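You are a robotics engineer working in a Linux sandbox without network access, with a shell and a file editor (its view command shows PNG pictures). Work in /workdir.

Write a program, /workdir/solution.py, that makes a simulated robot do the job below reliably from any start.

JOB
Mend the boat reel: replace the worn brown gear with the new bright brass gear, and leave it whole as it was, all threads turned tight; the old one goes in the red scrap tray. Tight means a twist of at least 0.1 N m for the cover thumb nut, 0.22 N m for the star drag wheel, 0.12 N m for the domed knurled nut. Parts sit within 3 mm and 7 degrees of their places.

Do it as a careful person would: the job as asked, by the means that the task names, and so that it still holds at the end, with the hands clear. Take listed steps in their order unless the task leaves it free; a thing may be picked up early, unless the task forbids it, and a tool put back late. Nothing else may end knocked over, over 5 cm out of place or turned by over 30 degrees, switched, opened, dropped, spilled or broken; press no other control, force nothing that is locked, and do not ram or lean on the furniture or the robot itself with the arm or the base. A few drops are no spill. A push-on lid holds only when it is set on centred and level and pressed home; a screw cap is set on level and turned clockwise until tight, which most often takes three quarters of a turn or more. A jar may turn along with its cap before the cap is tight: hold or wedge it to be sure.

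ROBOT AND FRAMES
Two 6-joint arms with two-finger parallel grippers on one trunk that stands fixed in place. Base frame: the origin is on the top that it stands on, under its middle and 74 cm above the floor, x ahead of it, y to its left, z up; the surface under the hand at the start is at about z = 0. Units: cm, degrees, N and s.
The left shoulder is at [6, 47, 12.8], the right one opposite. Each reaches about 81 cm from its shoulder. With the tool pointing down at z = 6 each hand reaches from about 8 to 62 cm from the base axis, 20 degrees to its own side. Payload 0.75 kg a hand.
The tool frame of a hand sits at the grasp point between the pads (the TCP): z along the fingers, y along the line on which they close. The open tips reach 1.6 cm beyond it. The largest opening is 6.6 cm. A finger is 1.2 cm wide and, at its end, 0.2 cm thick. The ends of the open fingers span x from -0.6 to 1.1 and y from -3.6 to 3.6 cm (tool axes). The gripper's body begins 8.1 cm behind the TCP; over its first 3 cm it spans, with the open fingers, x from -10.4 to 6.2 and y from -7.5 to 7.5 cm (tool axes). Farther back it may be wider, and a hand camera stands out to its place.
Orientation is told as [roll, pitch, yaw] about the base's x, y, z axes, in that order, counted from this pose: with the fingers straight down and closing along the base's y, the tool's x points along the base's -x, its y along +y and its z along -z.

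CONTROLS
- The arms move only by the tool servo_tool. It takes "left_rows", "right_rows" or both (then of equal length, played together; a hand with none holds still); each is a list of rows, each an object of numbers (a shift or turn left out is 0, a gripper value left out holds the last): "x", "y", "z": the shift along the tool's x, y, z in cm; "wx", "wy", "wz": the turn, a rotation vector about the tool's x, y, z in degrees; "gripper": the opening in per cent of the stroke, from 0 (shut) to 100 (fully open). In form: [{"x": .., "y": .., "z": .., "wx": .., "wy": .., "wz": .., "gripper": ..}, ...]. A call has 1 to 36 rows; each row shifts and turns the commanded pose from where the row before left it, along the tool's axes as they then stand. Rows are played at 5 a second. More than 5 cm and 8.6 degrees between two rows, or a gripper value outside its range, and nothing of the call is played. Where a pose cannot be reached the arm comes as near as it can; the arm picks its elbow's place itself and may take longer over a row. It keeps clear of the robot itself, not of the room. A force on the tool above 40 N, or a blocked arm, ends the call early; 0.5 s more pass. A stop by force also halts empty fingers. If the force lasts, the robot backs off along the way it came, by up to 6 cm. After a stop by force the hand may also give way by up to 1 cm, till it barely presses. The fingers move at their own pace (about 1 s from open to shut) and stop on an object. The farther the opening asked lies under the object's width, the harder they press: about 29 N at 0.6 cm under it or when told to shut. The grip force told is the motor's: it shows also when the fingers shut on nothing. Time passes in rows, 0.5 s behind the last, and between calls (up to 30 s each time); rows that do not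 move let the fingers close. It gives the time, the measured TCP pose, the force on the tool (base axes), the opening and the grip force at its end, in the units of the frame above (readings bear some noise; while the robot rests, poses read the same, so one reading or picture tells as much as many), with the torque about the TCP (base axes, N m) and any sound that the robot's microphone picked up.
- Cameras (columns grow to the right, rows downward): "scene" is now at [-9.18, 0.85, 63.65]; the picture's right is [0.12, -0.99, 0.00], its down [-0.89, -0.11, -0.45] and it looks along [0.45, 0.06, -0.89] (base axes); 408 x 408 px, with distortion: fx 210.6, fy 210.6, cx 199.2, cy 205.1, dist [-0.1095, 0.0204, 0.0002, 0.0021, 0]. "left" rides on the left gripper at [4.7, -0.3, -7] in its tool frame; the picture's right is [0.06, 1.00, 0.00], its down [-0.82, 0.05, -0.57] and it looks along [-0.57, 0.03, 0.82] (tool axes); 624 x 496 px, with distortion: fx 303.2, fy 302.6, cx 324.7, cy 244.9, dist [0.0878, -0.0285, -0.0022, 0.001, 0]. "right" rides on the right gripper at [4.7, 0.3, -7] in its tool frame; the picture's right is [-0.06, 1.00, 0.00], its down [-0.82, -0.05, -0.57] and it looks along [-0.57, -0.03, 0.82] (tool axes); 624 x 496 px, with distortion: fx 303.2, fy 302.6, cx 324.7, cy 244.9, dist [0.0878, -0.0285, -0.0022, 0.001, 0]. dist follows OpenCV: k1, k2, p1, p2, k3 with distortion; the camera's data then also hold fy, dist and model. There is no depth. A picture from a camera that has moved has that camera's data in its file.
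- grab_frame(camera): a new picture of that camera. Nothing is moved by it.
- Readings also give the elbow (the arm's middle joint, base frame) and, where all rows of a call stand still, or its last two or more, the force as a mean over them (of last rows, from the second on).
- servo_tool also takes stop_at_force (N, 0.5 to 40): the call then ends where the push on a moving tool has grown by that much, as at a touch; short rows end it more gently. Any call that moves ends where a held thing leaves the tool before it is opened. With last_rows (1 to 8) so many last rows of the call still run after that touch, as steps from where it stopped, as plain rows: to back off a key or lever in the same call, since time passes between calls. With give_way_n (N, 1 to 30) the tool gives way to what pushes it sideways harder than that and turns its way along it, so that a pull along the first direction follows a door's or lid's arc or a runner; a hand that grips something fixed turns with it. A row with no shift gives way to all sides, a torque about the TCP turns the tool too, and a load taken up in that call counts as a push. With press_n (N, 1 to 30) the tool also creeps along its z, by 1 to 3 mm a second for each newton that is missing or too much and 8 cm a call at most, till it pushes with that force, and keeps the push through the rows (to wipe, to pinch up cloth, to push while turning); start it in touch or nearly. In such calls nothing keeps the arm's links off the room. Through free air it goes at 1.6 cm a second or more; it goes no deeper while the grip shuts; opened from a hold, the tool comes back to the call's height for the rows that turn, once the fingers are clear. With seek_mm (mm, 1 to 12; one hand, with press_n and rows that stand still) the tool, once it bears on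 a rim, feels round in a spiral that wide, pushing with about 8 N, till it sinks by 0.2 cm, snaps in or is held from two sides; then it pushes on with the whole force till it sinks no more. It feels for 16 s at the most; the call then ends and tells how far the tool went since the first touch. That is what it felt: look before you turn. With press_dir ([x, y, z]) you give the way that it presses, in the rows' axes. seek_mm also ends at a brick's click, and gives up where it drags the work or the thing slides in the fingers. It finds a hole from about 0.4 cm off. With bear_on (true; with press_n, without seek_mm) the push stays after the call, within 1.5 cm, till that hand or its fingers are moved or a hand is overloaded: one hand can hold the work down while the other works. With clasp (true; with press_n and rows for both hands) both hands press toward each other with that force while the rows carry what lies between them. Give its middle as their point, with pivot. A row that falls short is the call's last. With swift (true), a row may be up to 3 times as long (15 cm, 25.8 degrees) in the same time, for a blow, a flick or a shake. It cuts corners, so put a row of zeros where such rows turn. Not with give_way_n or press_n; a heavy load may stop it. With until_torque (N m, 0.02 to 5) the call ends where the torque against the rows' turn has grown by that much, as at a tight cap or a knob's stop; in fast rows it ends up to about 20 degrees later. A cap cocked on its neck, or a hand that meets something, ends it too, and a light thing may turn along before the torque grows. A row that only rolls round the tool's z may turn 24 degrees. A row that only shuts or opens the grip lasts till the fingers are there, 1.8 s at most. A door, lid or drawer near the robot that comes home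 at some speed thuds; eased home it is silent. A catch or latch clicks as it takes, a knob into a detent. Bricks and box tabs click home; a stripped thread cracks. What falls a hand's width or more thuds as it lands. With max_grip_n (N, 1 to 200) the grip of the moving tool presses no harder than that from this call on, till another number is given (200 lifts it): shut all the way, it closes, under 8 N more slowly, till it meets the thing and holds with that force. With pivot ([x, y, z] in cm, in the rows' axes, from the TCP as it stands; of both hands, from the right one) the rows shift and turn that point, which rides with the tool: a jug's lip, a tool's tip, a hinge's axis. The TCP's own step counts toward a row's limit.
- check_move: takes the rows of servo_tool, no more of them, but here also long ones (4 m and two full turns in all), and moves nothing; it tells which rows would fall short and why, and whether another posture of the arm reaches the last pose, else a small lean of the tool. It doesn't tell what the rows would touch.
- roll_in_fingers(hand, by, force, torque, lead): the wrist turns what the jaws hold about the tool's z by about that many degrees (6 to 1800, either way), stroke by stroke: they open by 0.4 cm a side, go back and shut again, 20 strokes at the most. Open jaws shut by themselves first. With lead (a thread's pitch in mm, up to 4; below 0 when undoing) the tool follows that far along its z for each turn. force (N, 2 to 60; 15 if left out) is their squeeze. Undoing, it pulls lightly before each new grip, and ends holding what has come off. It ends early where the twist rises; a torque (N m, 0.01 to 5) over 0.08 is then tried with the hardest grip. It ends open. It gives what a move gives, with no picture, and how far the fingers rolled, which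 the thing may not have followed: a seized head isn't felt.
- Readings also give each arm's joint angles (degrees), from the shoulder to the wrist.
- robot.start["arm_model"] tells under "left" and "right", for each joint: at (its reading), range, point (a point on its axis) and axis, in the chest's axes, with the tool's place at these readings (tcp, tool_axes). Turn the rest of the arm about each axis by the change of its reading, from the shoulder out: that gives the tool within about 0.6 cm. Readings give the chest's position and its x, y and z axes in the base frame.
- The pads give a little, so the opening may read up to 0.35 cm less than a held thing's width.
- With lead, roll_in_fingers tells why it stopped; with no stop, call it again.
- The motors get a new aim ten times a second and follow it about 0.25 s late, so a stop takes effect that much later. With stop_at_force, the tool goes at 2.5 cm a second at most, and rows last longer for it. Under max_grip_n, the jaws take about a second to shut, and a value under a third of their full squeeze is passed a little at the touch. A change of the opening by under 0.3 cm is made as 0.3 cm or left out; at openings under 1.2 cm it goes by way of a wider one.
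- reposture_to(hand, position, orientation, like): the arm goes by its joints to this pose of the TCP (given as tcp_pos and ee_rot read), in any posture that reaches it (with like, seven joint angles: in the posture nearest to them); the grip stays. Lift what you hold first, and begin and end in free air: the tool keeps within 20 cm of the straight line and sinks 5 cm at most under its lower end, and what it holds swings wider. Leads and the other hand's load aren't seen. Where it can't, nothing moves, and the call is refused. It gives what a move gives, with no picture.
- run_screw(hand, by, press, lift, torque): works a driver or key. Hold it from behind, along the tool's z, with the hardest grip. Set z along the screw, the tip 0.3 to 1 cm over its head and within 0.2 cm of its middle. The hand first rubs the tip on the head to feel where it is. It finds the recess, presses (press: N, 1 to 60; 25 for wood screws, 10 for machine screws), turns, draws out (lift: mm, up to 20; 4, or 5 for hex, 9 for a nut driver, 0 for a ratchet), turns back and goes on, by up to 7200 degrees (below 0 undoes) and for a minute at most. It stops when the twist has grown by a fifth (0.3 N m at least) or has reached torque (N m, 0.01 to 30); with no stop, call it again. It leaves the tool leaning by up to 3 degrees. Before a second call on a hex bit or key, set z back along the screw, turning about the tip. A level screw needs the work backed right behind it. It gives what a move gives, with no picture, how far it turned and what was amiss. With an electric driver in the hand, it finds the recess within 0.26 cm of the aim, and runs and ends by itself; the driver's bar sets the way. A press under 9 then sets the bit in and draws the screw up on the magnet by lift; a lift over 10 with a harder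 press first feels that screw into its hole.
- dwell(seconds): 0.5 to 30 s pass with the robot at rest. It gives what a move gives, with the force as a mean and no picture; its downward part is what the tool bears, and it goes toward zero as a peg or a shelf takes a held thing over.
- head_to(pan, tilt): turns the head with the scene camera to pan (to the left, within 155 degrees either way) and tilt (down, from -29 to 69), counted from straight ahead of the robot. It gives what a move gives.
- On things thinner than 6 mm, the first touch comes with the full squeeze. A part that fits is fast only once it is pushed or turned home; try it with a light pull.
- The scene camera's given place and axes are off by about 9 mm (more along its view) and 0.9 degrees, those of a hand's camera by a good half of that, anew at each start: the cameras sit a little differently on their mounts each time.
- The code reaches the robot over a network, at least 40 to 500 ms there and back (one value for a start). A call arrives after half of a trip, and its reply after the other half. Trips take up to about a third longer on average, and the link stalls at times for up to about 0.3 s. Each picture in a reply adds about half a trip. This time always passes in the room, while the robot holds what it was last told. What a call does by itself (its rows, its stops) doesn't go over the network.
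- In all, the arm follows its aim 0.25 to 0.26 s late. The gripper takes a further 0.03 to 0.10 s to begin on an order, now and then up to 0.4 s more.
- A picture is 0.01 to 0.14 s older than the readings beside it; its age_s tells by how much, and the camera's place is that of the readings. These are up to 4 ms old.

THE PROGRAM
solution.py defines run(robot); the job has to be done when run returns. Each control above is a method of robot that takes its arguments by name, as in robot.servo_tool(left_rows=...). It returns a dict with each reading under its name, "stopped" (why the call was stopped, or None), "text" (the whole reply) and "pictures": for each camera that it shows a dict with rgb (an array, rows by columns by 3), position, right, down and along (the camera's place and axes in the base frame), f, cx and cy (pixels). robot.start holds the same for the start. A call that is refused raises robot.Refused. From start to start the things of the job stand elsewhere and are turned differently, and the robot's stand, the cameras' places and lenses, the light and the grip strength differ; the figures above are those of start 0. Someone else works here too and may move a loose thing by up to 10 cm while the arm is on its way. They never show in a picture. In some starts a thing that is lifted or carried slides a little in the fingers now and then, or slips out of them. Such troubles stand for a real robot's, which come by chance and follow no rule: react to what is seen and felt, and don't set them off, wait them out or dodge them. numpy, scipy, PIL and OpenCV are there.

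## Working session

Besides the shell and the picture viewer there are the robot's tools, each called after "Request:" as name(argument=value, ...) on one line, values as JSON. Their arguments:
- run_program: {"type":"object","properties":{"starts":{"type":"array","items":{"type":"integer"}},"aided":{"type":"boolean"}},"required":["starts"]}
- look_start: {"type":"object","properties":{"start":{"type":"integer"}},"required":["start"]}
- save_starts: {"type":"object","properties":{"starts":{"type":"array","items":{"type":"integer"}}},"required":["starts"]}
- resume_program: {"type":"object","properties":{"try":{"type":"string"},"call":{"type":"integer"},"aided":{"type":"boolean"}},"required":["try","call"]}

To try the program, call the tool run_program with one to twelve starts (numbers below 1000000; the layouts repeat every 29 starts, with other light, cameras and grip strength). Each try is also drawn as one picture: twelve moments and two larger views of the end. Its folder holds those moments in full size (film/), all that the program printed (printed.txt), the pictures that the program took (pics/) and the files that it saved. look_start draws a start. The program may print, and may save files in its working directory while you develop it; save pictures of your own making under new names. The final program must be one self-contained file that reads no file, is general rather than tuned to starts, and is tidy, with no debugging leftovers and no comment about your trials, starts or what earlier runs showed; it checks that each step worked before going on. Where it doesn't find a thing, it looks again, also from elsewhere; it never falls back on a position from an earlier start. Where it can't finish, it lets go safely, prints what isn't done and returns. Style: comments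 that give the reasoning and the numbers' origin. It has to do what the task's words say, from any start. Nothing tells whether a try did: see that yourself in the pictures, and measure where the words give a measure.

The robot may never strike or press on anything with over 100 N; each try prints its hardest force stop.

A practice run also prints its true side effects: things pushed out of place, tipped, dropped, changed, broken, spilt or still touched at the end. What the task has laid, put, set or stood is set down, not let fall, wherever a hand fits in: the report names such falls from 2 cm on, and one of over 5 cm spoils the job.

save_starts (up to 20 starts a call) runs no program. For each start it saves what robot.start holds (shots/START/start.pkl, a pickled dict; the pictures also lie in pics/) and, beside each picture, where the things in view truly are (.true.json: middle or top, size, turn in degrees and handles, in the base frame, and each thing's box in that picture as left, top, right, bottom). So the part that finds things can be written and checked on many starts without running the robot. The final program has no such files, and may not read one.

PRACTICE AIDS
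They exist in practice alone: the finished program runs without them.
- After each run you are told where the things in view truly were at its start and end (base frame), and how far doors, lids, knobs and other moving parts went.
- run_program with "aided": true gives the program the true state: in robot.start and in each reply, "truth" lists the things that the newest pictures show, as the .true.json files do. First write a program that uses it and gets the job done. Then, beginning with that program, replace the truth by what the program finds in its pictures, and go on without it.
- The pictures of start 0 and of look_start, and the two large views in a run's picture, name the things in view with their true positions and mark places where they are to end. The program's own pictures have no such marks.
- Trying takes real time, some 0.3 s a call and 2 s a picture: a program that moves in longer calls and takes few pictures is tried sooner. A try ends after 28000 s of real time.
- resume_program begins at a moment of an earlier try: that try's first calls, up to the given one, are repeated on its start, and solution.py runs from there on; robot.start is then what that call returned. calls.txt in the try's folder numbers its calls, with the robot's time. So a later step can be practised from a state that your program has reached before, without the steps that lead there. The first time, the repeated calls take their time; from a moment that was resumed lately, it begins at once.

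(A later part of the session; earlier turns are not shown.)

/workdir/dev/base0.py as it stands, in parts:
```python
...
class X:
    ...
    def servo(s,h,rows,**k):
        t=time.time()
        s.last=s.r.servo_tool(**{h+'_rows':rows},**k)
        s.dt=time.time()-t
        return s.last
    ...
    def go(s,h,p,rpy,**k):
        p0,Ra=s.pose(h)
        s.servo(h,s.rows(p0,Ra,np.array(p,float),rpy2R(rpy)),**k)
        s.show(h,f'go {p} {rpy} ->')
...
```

View /workdir/m.png

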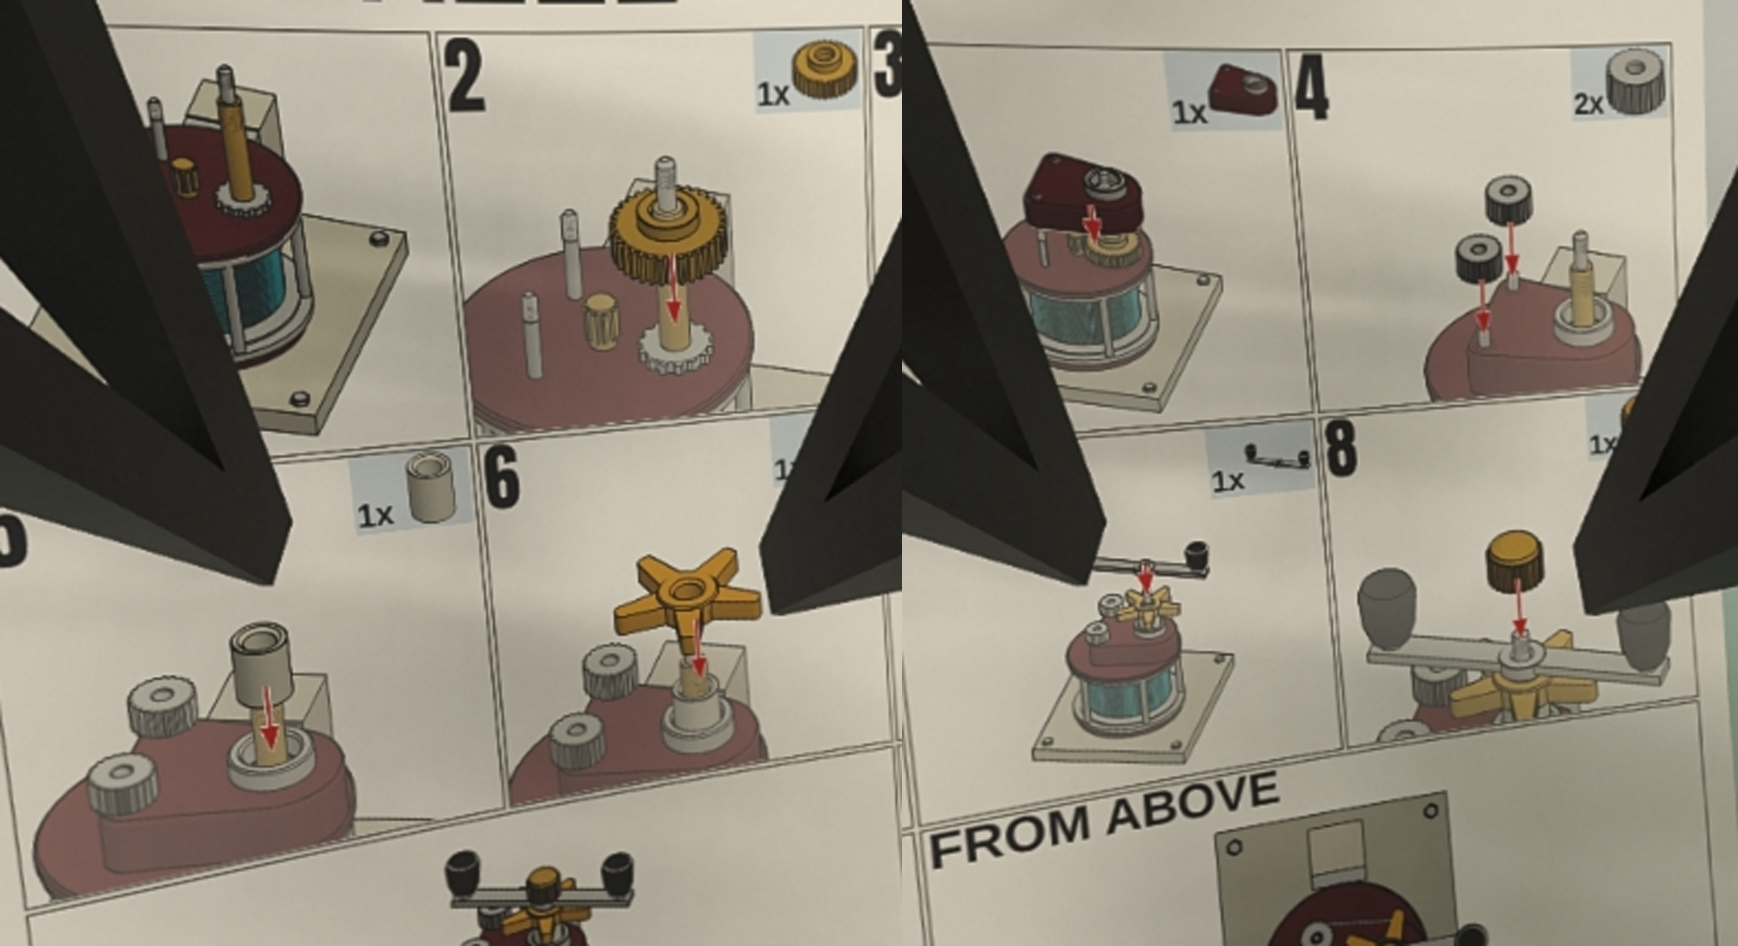

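View /workdir/m2.png

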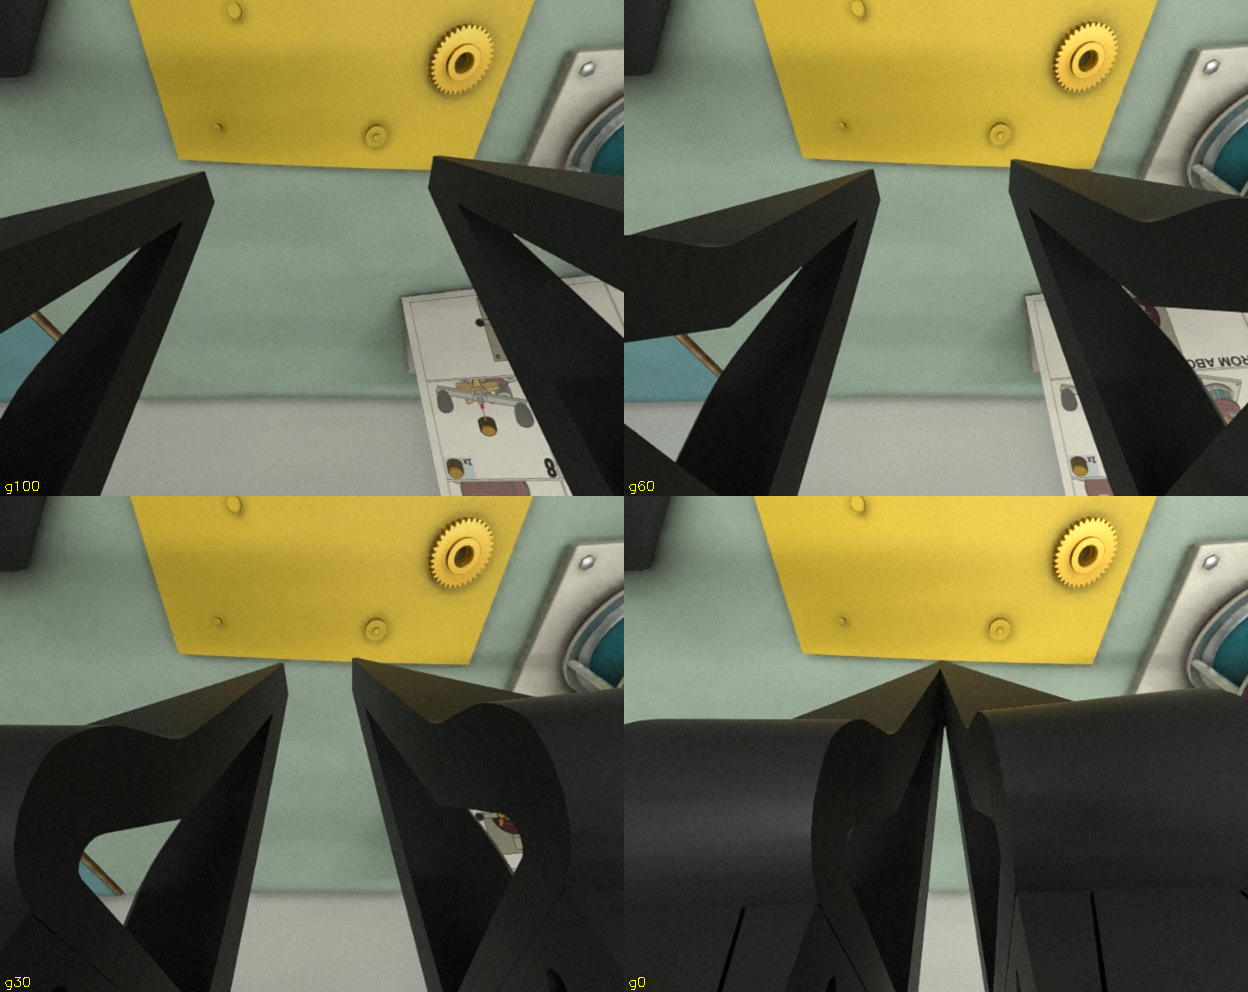

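```bash
cd /workdir; cat > dev/e2.py <<'E'
def run(robot):
    x=X(robot); h='left'
    def sh(tag):
        l=x.last; print(f"{tag:10s}",l['time'],l[h+'_tcp_pos'],l[h+'_ee_rot'],l[h+'_wrist_force'],l[h+'_joint angles'],l['stopped'] or '',round(x.dt,2))
    x.go(h,[22,-0.3,21],[0,0,0])
    for i in range(2): x.servo(h,[{}]*3); sh('still')
    for ax,d in [('z',.1),('z',-.1),('y',.1),('y',-.1),('x',.1),('x',-.1)]:
        for i in range(6): x.servo(h,[{ax:d}]); sh(f'{ax}{d}')
    x.last=robot.dwell(seconds=5); sh('dwell')
    x.servo(h,[{'z':1}]); sh('z1')
    x.last=robot.dwell(seconds=1); sh('dwell')
    x.last=robot.dwell(seconds=3); sh('dwell')
    x.servo(h,[{'z':-1}]); sh('z-1')
    x.last=robot.dwell(seconds=1); sh('dwell')
    x.last=robot.dwell(seconds=3); sh('dwell')
    print(robot.check_move(left_rows=[{'y':-20}]))
    print(robot.check_move(left_rows=[{'y':2}]))
E
cat dev/base0.py dev/e2.py > solution.py
```

```text
(no output)
```

Request:
run_program(starts=[0], aided=true)

```text
start 0: the program ran to its end; ended at 59 s after 48 calls; force stops 0; side effects: none; picture: runs/005_start0/film.png
truly, at the start (base frame, cm): bright brass gear middle [15.8, -12.1, 1.6], turned -44.0 degrees; gear case cover middle [22.0, 1.0, 9.9], turned -90.0 degrees; twin knob handle middle [22.0, -0.3, 15.6], turned -90.0 degrees; cover thumb nut middle [24.1, 3.8, 11.3], turned -90.0 degrees; cover thumb nut middle [19.9, 3.8, 11.3], turned -90.0 degrees; star drag wheel middle [22.0, -0.5, 13.2], turned -90.0 degrees; domed knurled nut middle [22.0, -0.3, 15.3], turned -90.0 degrees; red scrap tray top [21.3, 18.0, 0.4], turned -90.0 degrees; leaflet middle [46.6, 9.9, 13.3], turned -79.0 degrees; red scrap tray middle [21.3, 18.0, 1.1],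 turned -90.0 degrees; surf reel spool middle [30.8, 38.8, 3.0], turned -90.0 degrees; yellow parts board middle [12.9, -20.7, 0.9], turned -94.0 degrees; clutch hood middle [20.3, 38.5, 1.7], turned -90.0 degrees; white parts board middle [27.2, 45.0, 0.8], turned -90.0 degrees; roller clutch middle [19.8, 46.2, 1.6], turned -90.0 degrees; surf reel rotor middle [30.6, 50.5, 3.7], turned -90.0 degrees
truly, at the end (base frame, cm): bright brass gear middle [15.8, -12.1, 1.6], turned -44.0 degrees; gear case cover middle [22.0, 1.0, 9.9], turned -90.0 degrees; twin knob handle middle [22.0, -0.3, 15.6], turned -90.0 degrees; cover thumb nut middle [24.1, 3.8, 11.3], turned -90.0 degrees; cover thumb nut middle [19.9, 3.8, 11.3], turned -90.0 degrees; star drag wheel middle [22.0, -0.5, 13.2], turned -90.0 degrees; domed knurled nut middle [22.0, -0.3, 15.3], turned -90.0 degrees; red scrap tray top [21.3, 18.0, 0.4], turned -90.0 degrees; red scrap tray middle [21.3, 18.0, 1.1], turned -90.0 degrees; leaflet middle [46.6, 9.9, 13.3], turned -79.0 degrees; yellow parts board middle [12.9, -20.7, 0.9], turned -94.0 degrees; clutch hood middle [20.3, 38.5, 1.7], turned -90.0 degrees; surf reel spool middle [30.8, 38.8, 3.0], turned -90.0 degrees
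'red scrap tray', 'centre': [21.3, 18.0, 1.1], 'size': [12.0, 10.0, 2.2], 'yaw': -90.0, 'tilt': 0, 'foot_top_z': [0.0, 2.2]}, {'name': 'leaflet', 'centre': [46.6, 9.9, 13.3], 'size': [42.0, 19.3, 26.5], 'yaw': -79.0, 'tilt': 0, 'foot_top_z': [0.0, 26.5]}, {'name': 'yellow parts board', 'centre': [12.9, -20.7, 0.9], 'size': [25.0, 20.8, 1.8], 'yaw': -94.0, 'tilt': 0, 'foot_top_z': [0.0, 1.8]}, {'name': 'clutch hood', 'centre': [20.3, 38.5, 1.7], 'size': [3.8, 3.8, 1.9], 'yaw': -90.0, 'tilt': 0, 'foot_top_z': [0.8, 2.7]}, {'name': 'surf reel spool', 'centre': [30.8, 38.8, 3.0], 'size': [6.1, 6.1, 4.4], 'yaw': -90.0, 'tilt': 0, 'foot_top_z': [0.8, 5.2]}], 'pictures': {}}
{'stopped': None, 'text': 'every row is in reach', 'every row is in reach': '', 'truth': [{'name': 'bright brass gear', 'centre': [15.8, -12.1, 1.6], 'size': [3.8, 3.8, 1.5], 'yaw': -44.0, 'tilt': 0, 'foot_top_z': [0.8, 2.3]}, {'name': 'gear case cover', 'centre': [22.0, 1.0, 9.9], 'size': [7.2, 5.8, 3.0], 'yaw': -90.0, 'tilt': 0, 'foot_top_z': [8.4, 11.4]}, {'name': 'twin knob handle', 'centre': [22.0, -0.3, 15.6], 'size': [12.3, 2.1, 3.3], 'yaw': -90.0, 'tilt': 0, 'foot_top_z': [13.9, 17.2]}, {'name': 'cover thumb nut', 'centre': [24.1, 3.8, 11.3], 'size': [2.0, 2.0, 1.4], 'yaw': -90.0, 'tilt': 0, 'foot_top_z': [10.6, 12.0]}, {'name': 'cover thumb nut', 'centre': [19.9, 3.8, 11.3], 'size': [2.0, 2.0, 1.4], 'yaw': -90.0, 'tilt': 0, 'foot_top_z': [10.6, 12.0]}, {'name': 'star drag wheel', 'centre': [22.0, -0.5, 13.2], 'size': [5.4, 5.6, 1.0], 'yaw': -90.0, 'tilt': 0, 'foot_top_z': [12.7, 13.7]}, {'name': 'domed knurled nut', 'centre': [22.0, -0.3, 15.3], 'size': [2.1, 2.1, 1.6], 'yaw': -90.0, 'tilt': 0, 'foot_top_z': [14.5, 16.0]}, {'name': 'red scrap tray', 'top': [21.3, 18.0, 0.4], 'size': [11.0, 9.0], 'yaw':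 -90.0}, {'name': 'red scrap tray', 'centre': [21.3, 18.0, 1.1], 'size': [12.0, 10.0, 2.2], 'yaw': -90.0, 'tilt': 0, 'foot_top_z': [0.0, 2.2]}, {'name': 'leaflet', 'centre': [46.6, 9.9, 13.3], 'size': [42.0, 19.3, 26.5], 'yaw': -79.0, 'tilt': 0, 'foot_top_z': [0.0, 26.5]}, {'name': 'yellow parts board', 'centre': [12.9, -20.7, 0.9], 'size': [25.0, 20.8, 1.8], 'yaw': -94.0, 'tilt': 0, 'foot_top_z': [0.0, 1.8]}, {'name': 'clutch hood', 'centre': [20.3, 38.5, 1.7], 'size': [3.8, 3.8, 1.9], 'yaw': -90.0, 'tilt': 0, 'foot_top_z': [0.8, 2.7]}, {'name': 'surf reel spool', 'centre': [30.8, 38.8, 3.0], 'size': [6.1, 6.1, 4.4], 'yaw': -90.0, 'tilt': 0, 'foot_top_z': [0.8, 5.2]}], 'pictures': {}}
```

```bash
cd /workdir; cut -c1-420 runs/005_start0/printed.txt
```

```text
go [22, -0.3, 21] [0, 0, 0] -> t 2.3 [22.03, -0.06, 21.17] [0.0, -0.4, 0.2] F [-6.8, 19.9, -7.9] T [-0.06, 0.1, -0.04] w 6.6 0.1 q [71.4, 30.1, 0.0, 49.6, -0.4, 100.2, 71.5] None
still      3.7 [22.01, -0.13, 21.1] [0.1, -0.4, 0.2] [-6.2, 21.3, -8.1] [71.4, 30.2, 0.0, 49.5, -0.4, 100.2, 71.5]  0.72
still      5.0 [22.01, -0.13, 21.1] [0.1, -0.4, 0.2] [-6.2, 21.2, -9.2] [71.4, 30.2, 0.0, 49.5, -0.4, 100.2, 71.5]  0.68
z0.1       5.9 [22.01, -0.13, 21.1] [0.1, -0.4, 0.2] [-6.0, 20.8, -7.1] [71.4, 30.2, 0.0, 49.5, -0.4, 100.2, 71.5]  0.49
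z0.1       6.8 [22.02, -0.14, 21.1] [0.1, -0.4, 0.2] [-2.0, 8.9, 0.5] [71.4, 30.2, 0.0, 49.5, -0.4, 100.2, 71.5]  0.74
z0.1       7.8 [22.04, -0.19, 21.08] [-0.1, -0.5, 0.2] [-0.2, 1.6, 3.2] [71.4, 30.2, 0.0, 49.5, -0.4, 100.0, 71.5]  0.55
z0.1       8.7 [22.04, -0.19, 21.08] [-0.1, -0.5, 0.2] [-0.5, 2.3, 4.0] [71.4, 30.2, 0.0, 49.5, -0.4, 100.0, 71.5]  0.51
z0.1       9.7 [22.08, -0.25, 20.96] [-0.2, -0.6, 0.2] [2.4, -4.5, 6.8] [71.4, 30.2, 0.0, 49.8, -0.5, 99.7, 71.5]  0.54
z0.1       10.6 [22.08, -0.24, 20.93] [-0.2, -0.6, 0.2] [1.5, -2.2, 5.5] [71.4, 30.2, 0.0, 49.8, -0.5, 99.6, 71.5]  0.53
z-0.1      11.6 [22.08, -0.24, 20.93] [-0.2, -0.6, 0.2] [1.2, -2.8, 6.2] [71.4, 30.2, 0.0, 49.8, -0.5, 99.6, 71.5]  0.51
z-0.1      12.5 [22.08, -0.24, 20.92] [-0.1, -0.6, 0.2] [1.9, -7.2, 7.7] [71.4, 30.2, 0.0, 49.9, -0.5, 99.6, 71.5]  0.7
z-0.1      13.5 [22.08, -0.24, 20.92] [-0.1, -0.6, 0.2] [-4.2, 13.6, -5.0] [71.4, 30.2, 0.0, 49.9, -0.5, 99.6, 71.5]  0.54
z-0.1      14.4 [22.06, -0.21, 20.93] [0.0, -0.5, 0.2] [-5.0, 17.6, -7.3] [71.4, 30.2, 0.0, 49.8, -0.5, 99.8, 71.5]  0.54
z-0.1      15.4 [22.06, -0.19, 20.94] [0.1, -0.5, 0.2] [-5.5, 19.8, -8.2] [71.4, 30.2, 0.0, 49.8, -0.5, 99.9, 71.5]  0.54
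z-0.1      16.5 [22.05, -0.18, 20.94] [0.1, -0.5, 0.2] [-5.9, 19.9, -8.3] [71.4, 30.2, 0.0, 49.8, -0.5, 99.9, 71.5]  0.62
y0.1       17.4 [22.02, -0.11, 20.97] [0.2, -0.5, 0.2] [-6.2, 21.4, -9.5] [71.4, 30.2, 0.0, 49.8, -0.5, 100.1, 71.5]  0.56
y0.1       18.4 [22.02, -0.11, 20.97] [0.2, -0.5, 0.2] [0.1, 0.3, 1.3] [71.4, 30.2, 0.0, 49.8, -0.5, 100.1, 71.5]  0.74
y0.1       19.4 [22.02, -0.1, 20.94] [0.3, -0.5, 0.2] [3.7, -9.6, 6.9] [71.4, 30.2, 0.0, 49.8, -0.5, 100.1, 71.5]  0.57
y0.1       20.3 [21.99, -0.05, 20.62] [0.6, -0.3, 0.2] [5.0, -12.4, 7.2] [71.4, 30.2, 0.0, 50.4, -0.5, 99.8, 71.5]  0.49
y0.1       21.3 [22.0, -0.0, 20.4] [0.8, -0.3, 0.2] [4.6, -15.0, 7.3] [71.4, 30.2, 0.0, 50.9, -0.5, 99.6, 71.5]  0.55
y0.1       22.2 [21.99, 0.07, 20.32] [1.0, -0.2, 0.2] [4.7, -16.3, 7.5] [71.4, 30.2, 0.0, 51.1, -0.5, 99.6, 71.5]  0.47
y-0.1      23.1 [21.99, 0.08, 20.31] [1.0, -0.2, 0.2] [6.1, -15.8, 7.8] [71.4, 30.2, 0.0, 51.1, -0.5, 99.6, 71.5]  0.47
y-0.1      24.1 [21.99, 0.08, 20.31] [1.0, -0.2, 0.2] [-3.0, 7.6, -6.1] [71.4, 30.2, 0.0, 51.1, -0.5, 99.6, 71.5]  0.62
y-0.1      25.0 [21.98, -0.0, 20.49] [0.8, -0.3, 0.2] [-4.7, 14.2, -8.4] [71.4, 30.2, 0.0, 50.7, -0.5, 99.7, 71.5]  0.49
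y-0.1      25.9 [21.99, -0.07, 20.81] [0.4, -0.4, 0.2] [-4.5, 15.1, -7.5] [71.4, 30.2, 0.0, 50.1, -0.5, 100.0, 71.5]  0.53
y-0.1      26.9 [22.0, -0.07, 20.87] [0.4, -0.4, 0.2] [-5.7, 18.6, -9.7] [71.4, 30.2, 0.0, 50.0, -0.5, 100.1, 71.5]  0.52
y-0.1      27.9 [22.0, -0.1, 20.98] [0.3, -0.4, 0.2] [-6.8, 21.9, -11.4] [71.4, 30.3, 0.0, 49.6, -0.5, 100.2, 71.5]  0.53
x0.1       28.8 [21.99, -0.07, 20.99] [0.5, -0.4, 0.3] [-7.7, 24.2, -11.0] [71.4, 30.4, 0.0, 49.4, -0.5, 100.6, 71.6]  0.51
x0.1       29.7 [21.99, -0.06, 20.99] [0.5, -0.4, 0.4] [-1.7, 8.5, -1.5] [71.4, 30.4, 0.0, 49.4, -0.5, 100.6, 71.7]  0.74
x0.1       30.7 [21.99, -0.06, 20.99] [0.5, -0.4, 0.5] [-0.1, 4.6, -1.1] [71.4, 30.4, 0.0, 49.4, -0.5, 100.6, 71.8]  0.52
x0.1       31.6 [21.98, -0.06, 20.99] [0.5, -0.4, 0.6] [1.1, 2.0, 0.7] [71.4, 30.4, 0.0, 49.4, -0.5, 100.6, 71.9]  0.5
x0.1       32.5 [21.89, -0.19, 20.77] [0.4, -0.4, 0.5] [5.5, -11.8, 9.2] [71.6, 30.4, 0.0, 49.8, -0.5, 100.1, 72.0]  0.53
x0.1       33.5 [21.81, -0.21, 20.69] [0.5, -0.4, 0.5] [6.5, -13.1, 8.0] [71.7, 30.4, 0.0, 50.0, -0.5, 100.0, 72.1]  0.55
x-0.1      34.4 [21.81, -0.21, 20.68] [0.5, -0.4, 0.5] [4.2, -6.6, 4.5] [71.7, 30.4, 0.0, 50.0, -0.5, 100.0, 72.1]  0.52
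x-0.1      35.4 [21.8, -0.18, 20.69] [0.6, -0.4, 0.5] [-3.9, 16.4, -9.2] [71.7, 30.4, 0.0, 49.9, -0.5, 100.1, 72.1]  0.71
x-0.1      36.4 [21.8, -0.18, 20.69] [0.6, -0.4, 0.5] [-4.0, 14.6, -7.7] [71.7, 30.4, 0.0, 49.9, -0.5, 100.1, 72.1]  0.56
x-0.1      37.3 [21.8, -0.18, 20.69] [0.6, -0.4, 0.5] [-5.4, 17.3, -9.0] [71.7, 30.4, 0.0, 49.9, -0.5, 100.1, 72.0]  0.52
x-0.1      38.3 [21.8, -0.17, 20.69] [0.6, -0.4, 0.4] [-6.3, 17.9, -9.8] [71.7, 30.4, 0.0, 49.9, -0.5, 100.1, 71.9]  0.52
x-0.1      39.2 [21.81, -0.18, 20.9] [0.5, -0.4, 0.2] [-7.5, 19.7, -8.7] [71.7, 30.4, 0.0, 49.5, -0.5, 100.4, 71.7]  0.54
dwell      45.0 [21.82, -0.18, 20.9] [0.5, -0.4, 0.2] [-6.4, 15.8, -7.6] [71.7, 30.4, 0.0, 49.5, -0.5, 100.4, 71.7]  0.54
z1         45.9 [21.9, -0.33, 19.78] [0.4, -0.5, 0.2] [3.0, -11.0, 5.5] [71.6, 30.4, 0.0, 51.7, -0.5, 98.2, 71.7]  0.72
dwell      47.6 [21.92, -0.35, 19.72] [0.5, -0.4, 0.2] [2.9, -10.6, 6.8] [71.6, 30.4, 0.0, 51.8, -0.5, 98.0, 71.7]  0.72
dwell      51.5 [21.92, -0.35, 19.72] [0.5, -0.4, 0.2] [3.0, -9.4, 6.5] [71.6, 30.4, 0.0, 51.8, -0.5, 98.0, 71.7]  0.72
z-1        52.5 [21.84, -0.14, 20.56] [0.7, -0.4, 0.2] [-6.5, 20.9, -11.1] [71.6, 30.4, 0.0, 50.2, -0.5, 99.9, 71.7]  2.22
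dwell      54.2 [21.84, -0.13, 20.58] [0.7, -0.4, 0.2] [-7.8, 22.5, -11.0] [71.6, 30.4, 0.0, 50.1, -0.5, 100.0, 71.7]  2.22
dwell      58.0 [21.84, -0.13, 20.58] [0.7, -0.4, 0.2] [-7.1, 20.7, -10.4] [71.6, 30.4, 0.0, 50.1, -0.5, 100.0, 71.7]  2.22
{'stopped': None, 'text': 'left hand would fall short: row 1 (row 1: the arm would meet the other arm; short by 19.1 cm and 0.0 degrees; no clear posture reaches the last pose from here)', 'left hand would fall short': 'row 1 (row 1: the arm would meet the other arm; short by 19.1 cm and 0.0 degrees; no clear posture reaches the last pose from here)', 'truth': [{'name': 'bright brass gear', 'centre': [15.8, -12.1, 1.
{'stopped': None, 'text': 'every row is in reach', 'every row is in reach': '', 'truth': [{'name': 'bright brass gear', 'centre': [15.8, -12.1, 1.6], 'size': [3.8, 3.8, 1.5], 'yaw': -44.0, 'tilt': 0, 'foot_top_z': [0.8, 2.3]}, {'name': 'gear case cover', 'centre': [22.0, 1.0, 9.9], 'size': [7.2, 5.8, 3.0], 'yaw': -90.0, 'tilt': 0, 'foot_top_z': [8.4, 11.4]}, {'name': 'twin knob handle', 'centre': [22.0, -0.3, 15.6], 
```

```bash
cd /workdir; cat > dev/base1.py <<'E'
import numpy as np, cv2, pickle, time
from scipy.spatial.transform import Rotation as Rot
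R0=np.diag([-1.,1,-1])
np.set_printoptions(precision=2,suppress=True,linewidth=200)
def rpy2R(a): return Rot.from_euler('xyz',a,degrees=True).as_matrix()@R0
def R2rpy(R): return Rot.from_matrix(R@R0).as_euler('xyz',degrees=True)
def rv2R(v): return cv2.Rodrigues(np.asarray(v,float))[0]
def R2rv(R): return Rot.from_matrix(R).as_rotvec()
def T(p=(0,0,0),R=np.eye(3)):
    M=np.eye(4); M[:3,:3]=R; M[:3,3]=p; return M
def inv(M): return T(-M[:3,:3].T@M[:3,3],M[:3,:3].T)
def P(p,rpy=(0,0,0)): return T(p,rpy2R(rpy))
JI=[0,1,3,4,5,6]
class Kin:
    def __init__(s,start,h):
        m=start['arm_model'][h]
        s.q0=np.radians(m['at'])[JI]; s.pt=np.array(m['point'])[JI]; s.ax=np.array(m['axis'])[JI]
        s.ax/=np.linalg.norm(s.ax,axis=1)[:,None]
        s.rng=np.radians(m['range'])[JI]
        U,_,V=np.linalg.svd(np.array(m['tool_axes']).T)
        s.tool=T(m['tcp'],U@V); s.chest=T(start['chest position'])
    def fk(s,q,jac=False):
        M=s.chest; A=[];Pn=[]
        for a,p,d in zip(s.ax,s.pt,q-s.q0):
            A.append(M[:3,:3]@a); Pn.append(M[:3,:3]@p+M[:3,3])
            R=rv2R(a*d); M=M@T(p-R@p,R)
        M=M@s.tool
        if not jac: return M
        A=np.array(A)
        return M,np.vstack([np.cross(A,M[:3,3]-np.array(Pn)).T,A.T])
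    def ik(s,G,q):
        q=q.copy()
        for _ in range(40):
            M,J=s.fk(q,True); e=np.r_[G[:3,3]-M[:3,3],20*R2rv(G[:3,:3]@M[:3,:3].T)]; J[3:]*=20
            if np.abs(e).max()<1e-4: break
            d=np.linalg.solve(J.T@J+0.05*np.eye(6),J.T@e); q+=d*min(1,0.4/np.abs(d).max())
        return q
class Arm:
    def __init__(s,robot,h,start=None):
        s.r=robot; s.h=h; s.last=robot.start; s.k=Kin(start or robot.start,h); s.cmd=s.meas(); s.dt=0
    def g(s,k): return s.last[s.h+'_'+k]
    def meas(s): return P(s.g('tcp_pos'),s.g('ee_rot'))
    def q(s): return np.radians(s.g('joint angles'))[JI]
    def sh(s,tag=''):
        l=s.last; print(f"{tag:10s}",l['time'],s.g('tcp_pos'),s.g('ee_rot'),'F',s.g('wrist_force'),'Tz',s.g('wrist_torque')[2],'w',s.g('gripper_width'),s.g('gripper_force'),l['stopped'] or '',s.extra())
    def extra(s): return {k:v for k,v in s.last.items() if not k.startswith(('left','right','chest','head')) and k not in('truth','text','pictures','time','stopped')} or ''
    def play(s,poses,grip=None,**k):
        for i in range(0,len(poses),36):
            rows=[]
            for G in poses[i:i+36]:
                D=inv(s.cmd)@G; v=np.r_[D[:3,3],np.degrees(R2rv(D[:3,:3]))]
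                rows.append(dict(zip(['x','y','z','wx','wy','wz'],map(float,v)))); s.cmd=G
            if grip is not None: rows[0]['gripper']=float(np.clip(grip/6.6*100,0,100))
            t=time.time(); s.last=s.r.servo_tool(**{s.h+'_rows':rows},**k); s.dt=time.time()-t
            if s.last['stopped']: s.cmd=s.meas(); break
    def line(s,G,A=None,step=2.5,ang=8):
        A=s.cmd if A is None else A
        rv=R2rv(A[:3,:3].T@G[:3,:3]); d=G[:3,3]-A[:3,3]
        n=int(max(1,np.ceil(np.linalg.norm(d)/step),np.ceil(np.degrees(np.linalg.norm(rv))/ang)))
        return [T(A[:3,3]+d*i/n,A[:3,:3]@rv2R(rv*i/n)) for i in range(1,n+1)]
    def dither(s,G,amp,n,hold=1,end=0.):
        q=s.k.ik(G,s.q()); out=[]
        for i in range(n):
            out+=[s.k.fk(q+np.radians(amp)*(1-(1-end)*i/n)*(-1)**i)]*hold
        return out+[G]
    def qerr(s): return np.degrees(s.k.ik(s.meas(),s.q())-s.k.ik(s.cmd,s.q()))
    def pic(s,name,c=None):
        c=c or s.h
        r=s.r.grab_frame(camera=c); p=r['pictures'][c]
        d={k:v for k,v in p.items() if k!='rgb'}; d['read']={k:v for k,v in s.last.items() if k not in('pictures','text','truth')}; d['truth']=r.get('truth'); d['cmd']=s.cmd; d['hand']=s.h; d['cam']=c
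        pickle.dump(d,open(name+'.pkl','wb')); cv2.imwrite(name+'.png',p['rgb'][:,:,::-1])
        return p
E
cat > dev/e3.py <<'E'
def run(robot):
    a=Arm(robot,'left'); b=Arm(robot,'right')
    print(a.k.fk(a.q())-a.meas())
    b.play(b.line(P([28,-40,32])))
    G=P([22,-0.3,22]); a.play(a.line(G))
    ds=[[1,1,1],[-1,-1,1],[1,-1,-1],[-1,1,-1]]
    for amp,n,hold in [(0,0,1),(0.8,10,1),(0.8,8,2),(1.5,12,1),(1.5,24,1)]:
        print(amp,n,hold)
        for d in ds:
            H=T(np.array(d)*1.5)@G
            a.play(a.line(H)+[H]+a.line(G,H)+a.dither(G,amp*np.array([1,1,-1,1,1,1]),n,hold))
            print('  ',a.meas()[:3,3]-G[:3,3],a.qerr(),a.g('wrist_force'),round(a.dt,1),a.last['time'],a.last['stopped'])
E
cat dev/base1.py dev/e3.py > solution.py
```

```text
(no output)
```

Request:
run_program(starts=[0], aided=true)

```text
start 0: the program ran to its end; ended at 95 s after 22 calls; force stops 0; side effects: none; picture: runs/006_start0/film.png
truly, at the start (base frame, cm): bright brass gear middle [15.8, -12.1, 1.6], turned -44.0 degrees; gear case cover middle [22.0, 1.0, 9.9], turned -90.0 degrees; twin knob handle middle [22.0, -0.3, 15.6], turned -90.0 degrees; cover thumb nut middle [24.1, 3.8, 11.3], turned -90.0 degrees; cover thumb nut middle [19.9, 3.8, 11.3], turned -90.0 degrees; star drag wheel middle [22.0, -0.5, 13.2], turned -90.0 degrees; domed knurled nut middle [22.0, -0.3, 15.3], turned -90.0 degrees; red scrap tray top [21.3, 18.0, 0.4], turned -90.0 degrees; leaflet middle [46.6, 9.9, 13.3], turned -79.0 degrees; red scrap tray middle [21.3, 18.0, 1.1], turned -90.0 degrees; surf reel spool middle [30.8, 38.8, 3.0], turned -90.0 degrees; yellow parts board middle [12.9, -20.7, 0.9], turned -94.0 degrees; clutch hood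 middle [20.3, 38.5, 1.7], turned -90.0 degrees; white parts board middle [27.2, 45.0, 0.8], turned -90.0 degrees; roller clutch middle [19.8, 46.2, 1.6], turned -90.0 degrees; surf reel rotor middle [30.6, 50.5, 3.7], turned -90.0 degrees
truly, at the end (base frame, cm): bright brass gear middle [15.8, -12.1, 1.6], turned -44.0 degrees; gear case cover middle [22.0, 1.0, 9.9], turned -90.0 degrees; twin knob handle middle [22.0, -0.3, 15.6], turned -90.0 degrees; cover thumb nut middle [24.1, 3.8, 11.3], turned -90.0 degrees; cover thumb nut middle [19.9, 3.8, 11.3], turned -90.0 degrees; star drag wheel middle [22.0, -0.5, 13.2], turned -90.0 degrees; domed knurled nut middle [22.0, -0.3, 15.3], turned -90.0 degrees; red scrap tray top [21.3, 18.0, 0.4], turned -90.0 degrees; red scrap tray middle [21.3, 18.0, 1.1], turned -90.0 degrees; leaflet middle [46.6, 9.9, 13.3], turned -79.0 degrees; yellow parts board middle [12.9, -20.7, 0.9], turned -94.0 degrees; clutch hood middle [20.3, 38.5, 1.7], turned -90.0 degrees; surf reel spool middle [30.8, 38.8, 3.0], turned -90.0 degrees
[[ 0.    0.   -0.   -0.03]
 [ 0.   -0.    0.   -0.01]
 [ 0.    0.    0.   -0.  ]
 [ 0.    0.    0.    0.  ]]
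0 0 1
   [0.01 0.06 0.11] [ 0.13 -0.13  0.01 -0.42  0.09  0.14] [1.0, -4.6, 4.9] 1.1 8.1 None
   [-0.14 -0.36 -1.57] [ 0.48  1.95 -0.26 -0.51  0.15  0.47] [8.5, -26.0, 9.7] 1.0 10.1 None
   [ 0.18 -0.36 -1.62] [ 0.14  2.25 -0.68 -0.52  0.27  0.13] [8.9, -24.1, 7.9] 1.0 12.0 None
   [-0.19  0.06  0.14] [ 0.39 -0.34  0.31 -0.52 -0.03  0.47] [-7.2, 20.8, -10.6] 1.1 14.0 None
0.8 10 1
   [-0.07  0.    0.19] [ 0.25  0.14 -0.61 -0.45  0.53  0.15] [-7.9, 22.0, -10.3] 2.0 18.0 None
   [ 0.12 -0.2  -1.34] [ 0.11  1.91 -0.64 -0.42  0.6   0.11] [-1.6, 7.6, -8.6] 2.2 21.9 None
   [ 0.11 -0.23 -1.51] [ 0.12  1.77 -0.08 -0.39  0.07  0.23] [9.2, -24.5, 8.7] 2.0 25.9 None
   [-0.23 -0.02 -0.12] [ 0.37  0.34 -0.35 -0.29  0.54  0.31] [-6.8, 17.6, -9.9] 2.2 29.8 None
0.8 8 2
   [ 0.01 -0.02 -0.16] [ 0.15  0.52 -0.58 -0.39  0.56  0.16] [-1.3, 3.4, -0.8] 2.6 35.0 None
   [ 0.11 -0.21 -1.23] [ 0.15  1.86 -0.77 -0.49  0.65  0.04] [3.1, -8.2, 0.3] 2.8 40.1 None
   [ 0.08 -0.25 -1.37] [ 0.21  1.61 -0.07 -0.52 -0.02  0.2 ] [6.3, -17.5, 4.8] 2.7 45.2 None
   [-0.06 -0.05 -0.41] [ 0.16  0.43  0.06 -0.2   0.07  0.02] [-3.6, 12.4, -7.6] 2.8 50.4 None
1.5 12 1
   [ 0.03 -0.01 -0.42] [ 0.06  0.5  -0.04 -0.23  0.2   0.01] [-3.9, 10.4, -5.3] 2.3 54.7 None
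   [ 0.   -0.27 -1.39] [ 0.25  1.86 -0.46 -0.39  0.37  0.06] [-0.8, 0.0, -4.3] 2.2 59.1 None
   [ 0.09 -0.15 -1.09] [ 0.13  1.28 -0.05 -0.46  0.1   0.14] [1.2, -2.0, -3.0] 2.3 63.4 None
   [-0.06  0.07 -0.3 ] [ 0.2   0.18  0.28 -0.42  0.14  0.11] [-4.6, 16.3, -7.5] 2.2 67.8 None
1.5 24 1
   [-0.06 -0.01 -0.46] [ 0.2   0.35  0.31 -0.32 -0.02  0.23] [-2.6, 7.4, -4.7] 3.5 74.6 None
   [ 0.08 -0.14 -0.96] [ 0.08  1.15 -0.08 -0.3   0.1   0.02] [6.2, -19.5, 7.0] 3.6 81.3 None
   [-0.01 -0.08 -1.25] [ 0.13  1.18  0.44 -0.23 -0.    0.28] [5.5, -18.1, 4.9] 3.6 88.1 None
   [ 0.02  0.05 -0.02] [ 0.04 -0.22  0.41 -0.19 -0.26 -0.01] [0.4, -6.0, 3.1] 3.5 94.9 None
```

```bash
cd /workdir; cat > dev/e4.py <<'E'
def run(robot):
    a=Arm(robot,'left'); b=Arm(robot,'right')
    b.play(b.line(P([28,-40,32])))
    out=[]
    for G in [P([22,3,24]),P([14,17,9])]:
        a.play(a.line(G)); q=a.k.ik(G,a.q()); L=[]
        seq=np.r_[np.arange(0,2.01,.2),np.arange(1.8,-2.61,-.2),np.arange(-2.4,0.1,.2),2,-2,1,-1.5,3,-3,0]
        for d in seq:
            qc=q+np.radians(d)*np.array([.6,1,-1,.6,.6,.6])
            a.play([a.k.fk(qc)]*2)
            qm=a.k.ik(a.meas(),a.q()); M,J=a.k.fk(qm,True); J[:3]/=100
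            L.append((np.degrees(qc),np.degrees(qm),np.degrees(a.q()),J.T@np.r_[a.g('wrist_force'),a.g('wrist_torque')]))
        out.append(np.array(L))
    pickle.dump(out,open('id.pkl','wb'))
E
cat dev/base1.py dev/e4.py > solution.py; python3 -c "import matplotlib; print(matplotlib.__version__)"; pip list 2>/dev/null
```

```text
Traceback (most recent call last):
  File "<string>", line 1, in <module>
    import matplotlib; print(matplotlib.__version__)
    ^^^^^^^^^^^^^^^^^
ModuleNotFoundError: No module named 'matplotlib'
```

Request:
run_program(starts=[0,3,6], aided=true)

```text
start 0: the program ran to its end; ended at 134 s after 111 calls; force stops 0; side effects: none; picture: runs/007_start0/film.png
truly, at the start (base frame, cm): bright brass gear middle [15.8, -12.1, 1.6], turned -44.0 degrees; gear case cover middle [22.0, 1.0, 9.9], turned -90.0 degrees; twin knob handle middle [22.0, -0.3, 15.6], turned -90.0 degrees; cover thumb nut middle [24.1, 3.8, 11.3], turned -90.0 degrees; cover thumb nut middle [19.9, 3.8, 11.3], turned -90.0 degrees; star drag wheel middle [22.0, -0.5, 13.2], turned -90.0 degrees; domed knurled nut middle [22.0, -0.3, 15.3], turned -90.0 degrees; red scrap tray top [21.3, 18.0, 0.4], turned -90.0 degrees; leaflet middle [46.6, 9.9, 13.3], turned -79.0 degrees; red scrap tray middle [21.3, 18.0, 1.1], turned -90.0 degrees; surf reel spool middle [30.8, 38.8, 3.0], turned -90.0 degrees; yellow parts board middle [12.9, -20.7, 0.9], turned -94.0 degrees; clutch hood middle [20.3, 38.5, 1.7], turned -90.0 degrees; white parts board middle [27.2, 45.0, 0.8], turned -90.0 degrees; roller clutch middle [19.8, 46.2, 1.6], turned -90.0 degrees; surf reel rotor middle [30.6, 50.5, 3.7], turned -90.0 degrees
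truly, at the end (base frame, cm): bright brass gear middle [15.8, -12.1, 1.6], turned -44.0 degrees; gear case cover middle [22.0, 1.0, 9.9], turned -90.0 degrees; twin knob handle middle [22.0, -0.3, 15.6], turned -90.0 degrees; cover thumb nut middle [24.1, 3.8, 11.3], turned -90.0 degrees; cover thumb nut middle [19.9, 3.8, 11.3], turned -90.0 degrees; star drag wheel middle [22.0, -0.5, 13.2], turned -90.0 degrees; domed knurled nut middle [22.0, -0.3, 15.3], turned -90.0 degrees; red scrap tray middle [21.3, 18.0, 1.1], turned -90.0 degrees; clutch hood middle [20.3, 38.5, 1.7], turned -90.0 degrees; surf reel spool middle [30.8, 38.8, 3.0], turned -90.0 degrees; roller clutch middle [19.8, 46.2, 1.6], turned -90.0 degrees; white parts board middle [27.2, 45.0, 0.8], turned -90.0 degrees; leaflet middle [46.6, 9.9, 13.3], turned -79.0 degrees; pinion bearing middle [19.8, 52.8, 1.6], turned -90.0 degrees; surf reel rotor middle [30.6, 50.5, 3.7], turned -90.0 degrees; yellow parts board middle [12.9, -20.7, 0.9], turned -94.0 degrees

start 3: the program ran to its end; ended at 115 s after 111 calls; force stops 0; side effects: none; picture: runs/007_start3/film.png
truly, at the start (base frame, cm): bright brass gear middle [20.4, -16.9, 1.6], turned -31.0 degrees; gear case cover middle [22.0, 1.0, 9.9], turned -90.0 degrees; twin knob handle middle [22.0, -0.3, 15.6], turned -90.0 degrees; cover thumb nut middle [24.1, 3.8, 11.3], turned -90.0 degrees; cover thumb nut middle [19.9, 3.8, 11.3], turned -90.0 degrees; star drag wheel middle [22.0, -0.5, 13.2], turned -90.0 degrees; domed knurled nut middle [22.0, -0.3, 15.3], turned -90.0 degrees; red scrap tray top [21.3, 18.0, 0.4], turned -90.0 degrees; red scrap tray middle [21.3, 18.0, 1.1], turned -90.0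 degrees; yellow parts board middle [22.9, -22.3, 0.9], turned -91.0 degrees; surf reel spool middle [30.8, 38.8, 3.0], turned -90.0 degrees; leaflet middle [53.4, 1.3, 13.3], turned -92.0 degrees; clutch hood middle [20.3, 38.5, 1.7], turned -90.0 degrees; white parts board middle [27.2, 45.0, 0.8], turned -90.0 degrees; roller clutch middle [19.8, 46.2, 1.6], turned -90.0 degrees; surf reel rotor middle [30.6, 50.5, 3.7], turned -90.0 degrees
truly, at the end (base frame, cm): bright brass gear middle [20.4, -16.9, 1.6], turned -31.0 degrees; gear case cover middle [22.0, 1.0, 9.9], turned -90.0 degrees; twin knob handle middle [22.0, -0.3, 15.6], turned -90.0 degrees; cover thumb nut middle [24.1, 3.8, 11.3], turned -90.0 degrees; cover thumb nut middle [19.9, 3.8, 11.3], turned -90.0 degrees; star drag wheel middle [22.0, -0.5, 13.2], turned -90.0 degrees; domed knurled nut middle [22.0, -0.3, 15.3], turned -90.0 degrees; red scrap tray top [21.3, 18.0, 0.4], turned -90.0 degrees; red scrap tray middle [21.3, 18.0, 1.1], turned -90.0 degrees; clutch hood middle [20.3, 38.5, 1.7], turned -90.0 degrees; surf reel spool middle [30.8, 38.8, 3.0], turned -90.0 degrees; roller clutch middle [19.8, 46.2, 1.6], turned -90.0 degrees; white parts board middle [27.2, 45.0, 0.8], turned -90.0 degrees; yellow parts board middle [22.9, -22.3, 0.9], turned -91.0 degrees; pinion bearing middle [19.8, 52.8, 1.6], turned -90.0 degrees; surf reel rotor middle [30.6, 50.5, 3.7], turned -90.0 degrees

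start 6: the program ran to its end; ended at 114 s after 111 calls; force stops 0; side effects: none; picture: runs/007_start6/film.png
truly, at the start (base frame, cm): bright brass gear middle [23.6, -15.7, 1.6], turned -163.0 degrees; gear case cover middle [22.0, 1.0, 9.9], turned -90.0 degrees; twin knob handle middle [22.0, -0.3, 15.6], turned -90.0 degrees; cover thumb nut middle [24.1, 3.8, 11.3], turned -90.0 degrees; cover thumb nut middle [19.9, 3.8, 11.3], turned -90.0 degrees; star drag wheel middle [22.0, -0.5, 13.2], turned -90.0 degrees; domed knurled nut middle [22.0, -0.3, 15.3], turned -90.0 degrees; red scrap tray top [21.3, 18.0, 0.4], turned -90.0 degrees; red scrap tray middle [21.3, 18.0, 1.1], turned -90.0 degrees; yellow parts board middle [27.2, -22.4, 0.9], turned -109.0 degrees; surf reel spool middle [30.8, 38.8, 3.0], turned -90.0 degrees; leaflet middle [54.6, 3.8, 13.3], turned -86.0 degrees; clutch hood middle [20.3, 38.5, 1.7], turned -90.0 degrees; white parts board middle [27.2, 45.0, 0.8], turned -90.0 degrees; roller clutch middle [19.8, 46.2, 1.6], turned -90.0 degrees; surf reel rotor middle [30.6, 50.5, 3.7], turned -90.0 degrees
truly, at the end (base frame, cm): bright brass gear middle [23.6, -15.7, 1.6], turned -163.0 degrees; gear case cover middle [22.0, 1.0, 9.9], turned -90.0 degrees; twin knob handle middle [22.0, -0.3, 15.6], turned -90.0 degrees; cover thumb nut middle [24.1, 3.8, 11.3], turned -90.0 degrees; cover thumb nut middle [19.9, 3.8, 11.3], turned -90.0 degrees; star drag wheel middle [22.0, -0.5, 13.2], turned -90.0 degrees; domed knurled nut middle [22.0, -0.3, 15.3], turned -90.0 degrees; red scrap tray middle [21.3, 18.0, 1.1], turned -90.0 degrees; clutch hood middle [20.3, 38.5, 1.7], turned -90.0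 degrees; surf reel spool middle [30.8, 38.8, 3.0], turned -90.0 degrees; roller clutch middle [19.8, 46.2, 1.6], turned -90.0 degrees; white parts board middle [27.2, 45.0, 0.8], turned -90.0 degrees; yellow parts board middle [27.2, -22.4, 0.9], turned -109.0 degrees; pinion bearing middle [19.8, 52.8, 1.6], turned -90.0 degrees; surf reel rotor middle [30.6, 50.5, 3.7], turned -90.0 degrees; leaflet middle [54.6, 3.8, 13.3], turned -86.0 degrees
```

```bash
cd /workdir; cat > dev/plot.py <<'E'
import numpy as np,cv2
COL=[(200,0,0),(0,0,220),(0,150,0),(160,0,160),(0,140,200),(90,90,90)]
def plot(series,w=300,h=200,title=''):
    im=np.full((h,w,3),255,np.uint8)
    X=np.concatenate([s[0] for s in series]);Y=np.concatenate([s[1] for s in series])
    x0,x1,y0,y1=X.min(),X.max()+1e-9,Y.min(),Y.max()+1e-9
    for k,(x,y) in enumerate(series):
        p=np.c_[8+(np.array(x)-x0)/(x1-x0)*(w-16),h-16-(np.array(y)-y0)/(y1-y0)*(h-32)].astype(np.int32)
        cv2.polylines(im,[p],False,COL[k%6],1,cv2.LINE_AA)
        for q in p: cv2.circle(im,tuple(map(int,q)),1,COL[k%6],-1)
    cv2.putText(im,f'{title} y {y0:.2f}..{y1:.2f}',(2,11),0,0.4,(0,0,0),1); cv2.putText(im,f'x {x0:.2f}..{x1:.2f}',(2,h-3),0,0.4,(0,0,0),1)
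    cv2.rectangle(im,(0,0),(w-1,h-1),(180,180,180))
    return im
E
python3 -c "
import sys; sys.path.insert(0,'dev')
from plot import *
import pickle
rows=[]
for s in [0,3,6]:
    o=pickle.load(open(f'runs/007_start{s}/id.pkl','rb'))
    rows.append(np.hstack([plot([(np.arange(len(L)),L[:,0,j]-(L[:,1,j]+L[:,2,j])/2) for L in o],title=f's{s} j{j} c-m') for j in range(6)]))
    if s<6: rows.append(np.hstack([plot([(L[:,0,j]-(L[:,1,j]+L[:,2,j])/2,L[:,3,j]) for L in o],title=f'tau') for j in range(6)]))
cv2.imwrite('m.png',np.vstack(rows))
"
```

```text
(no output)
```

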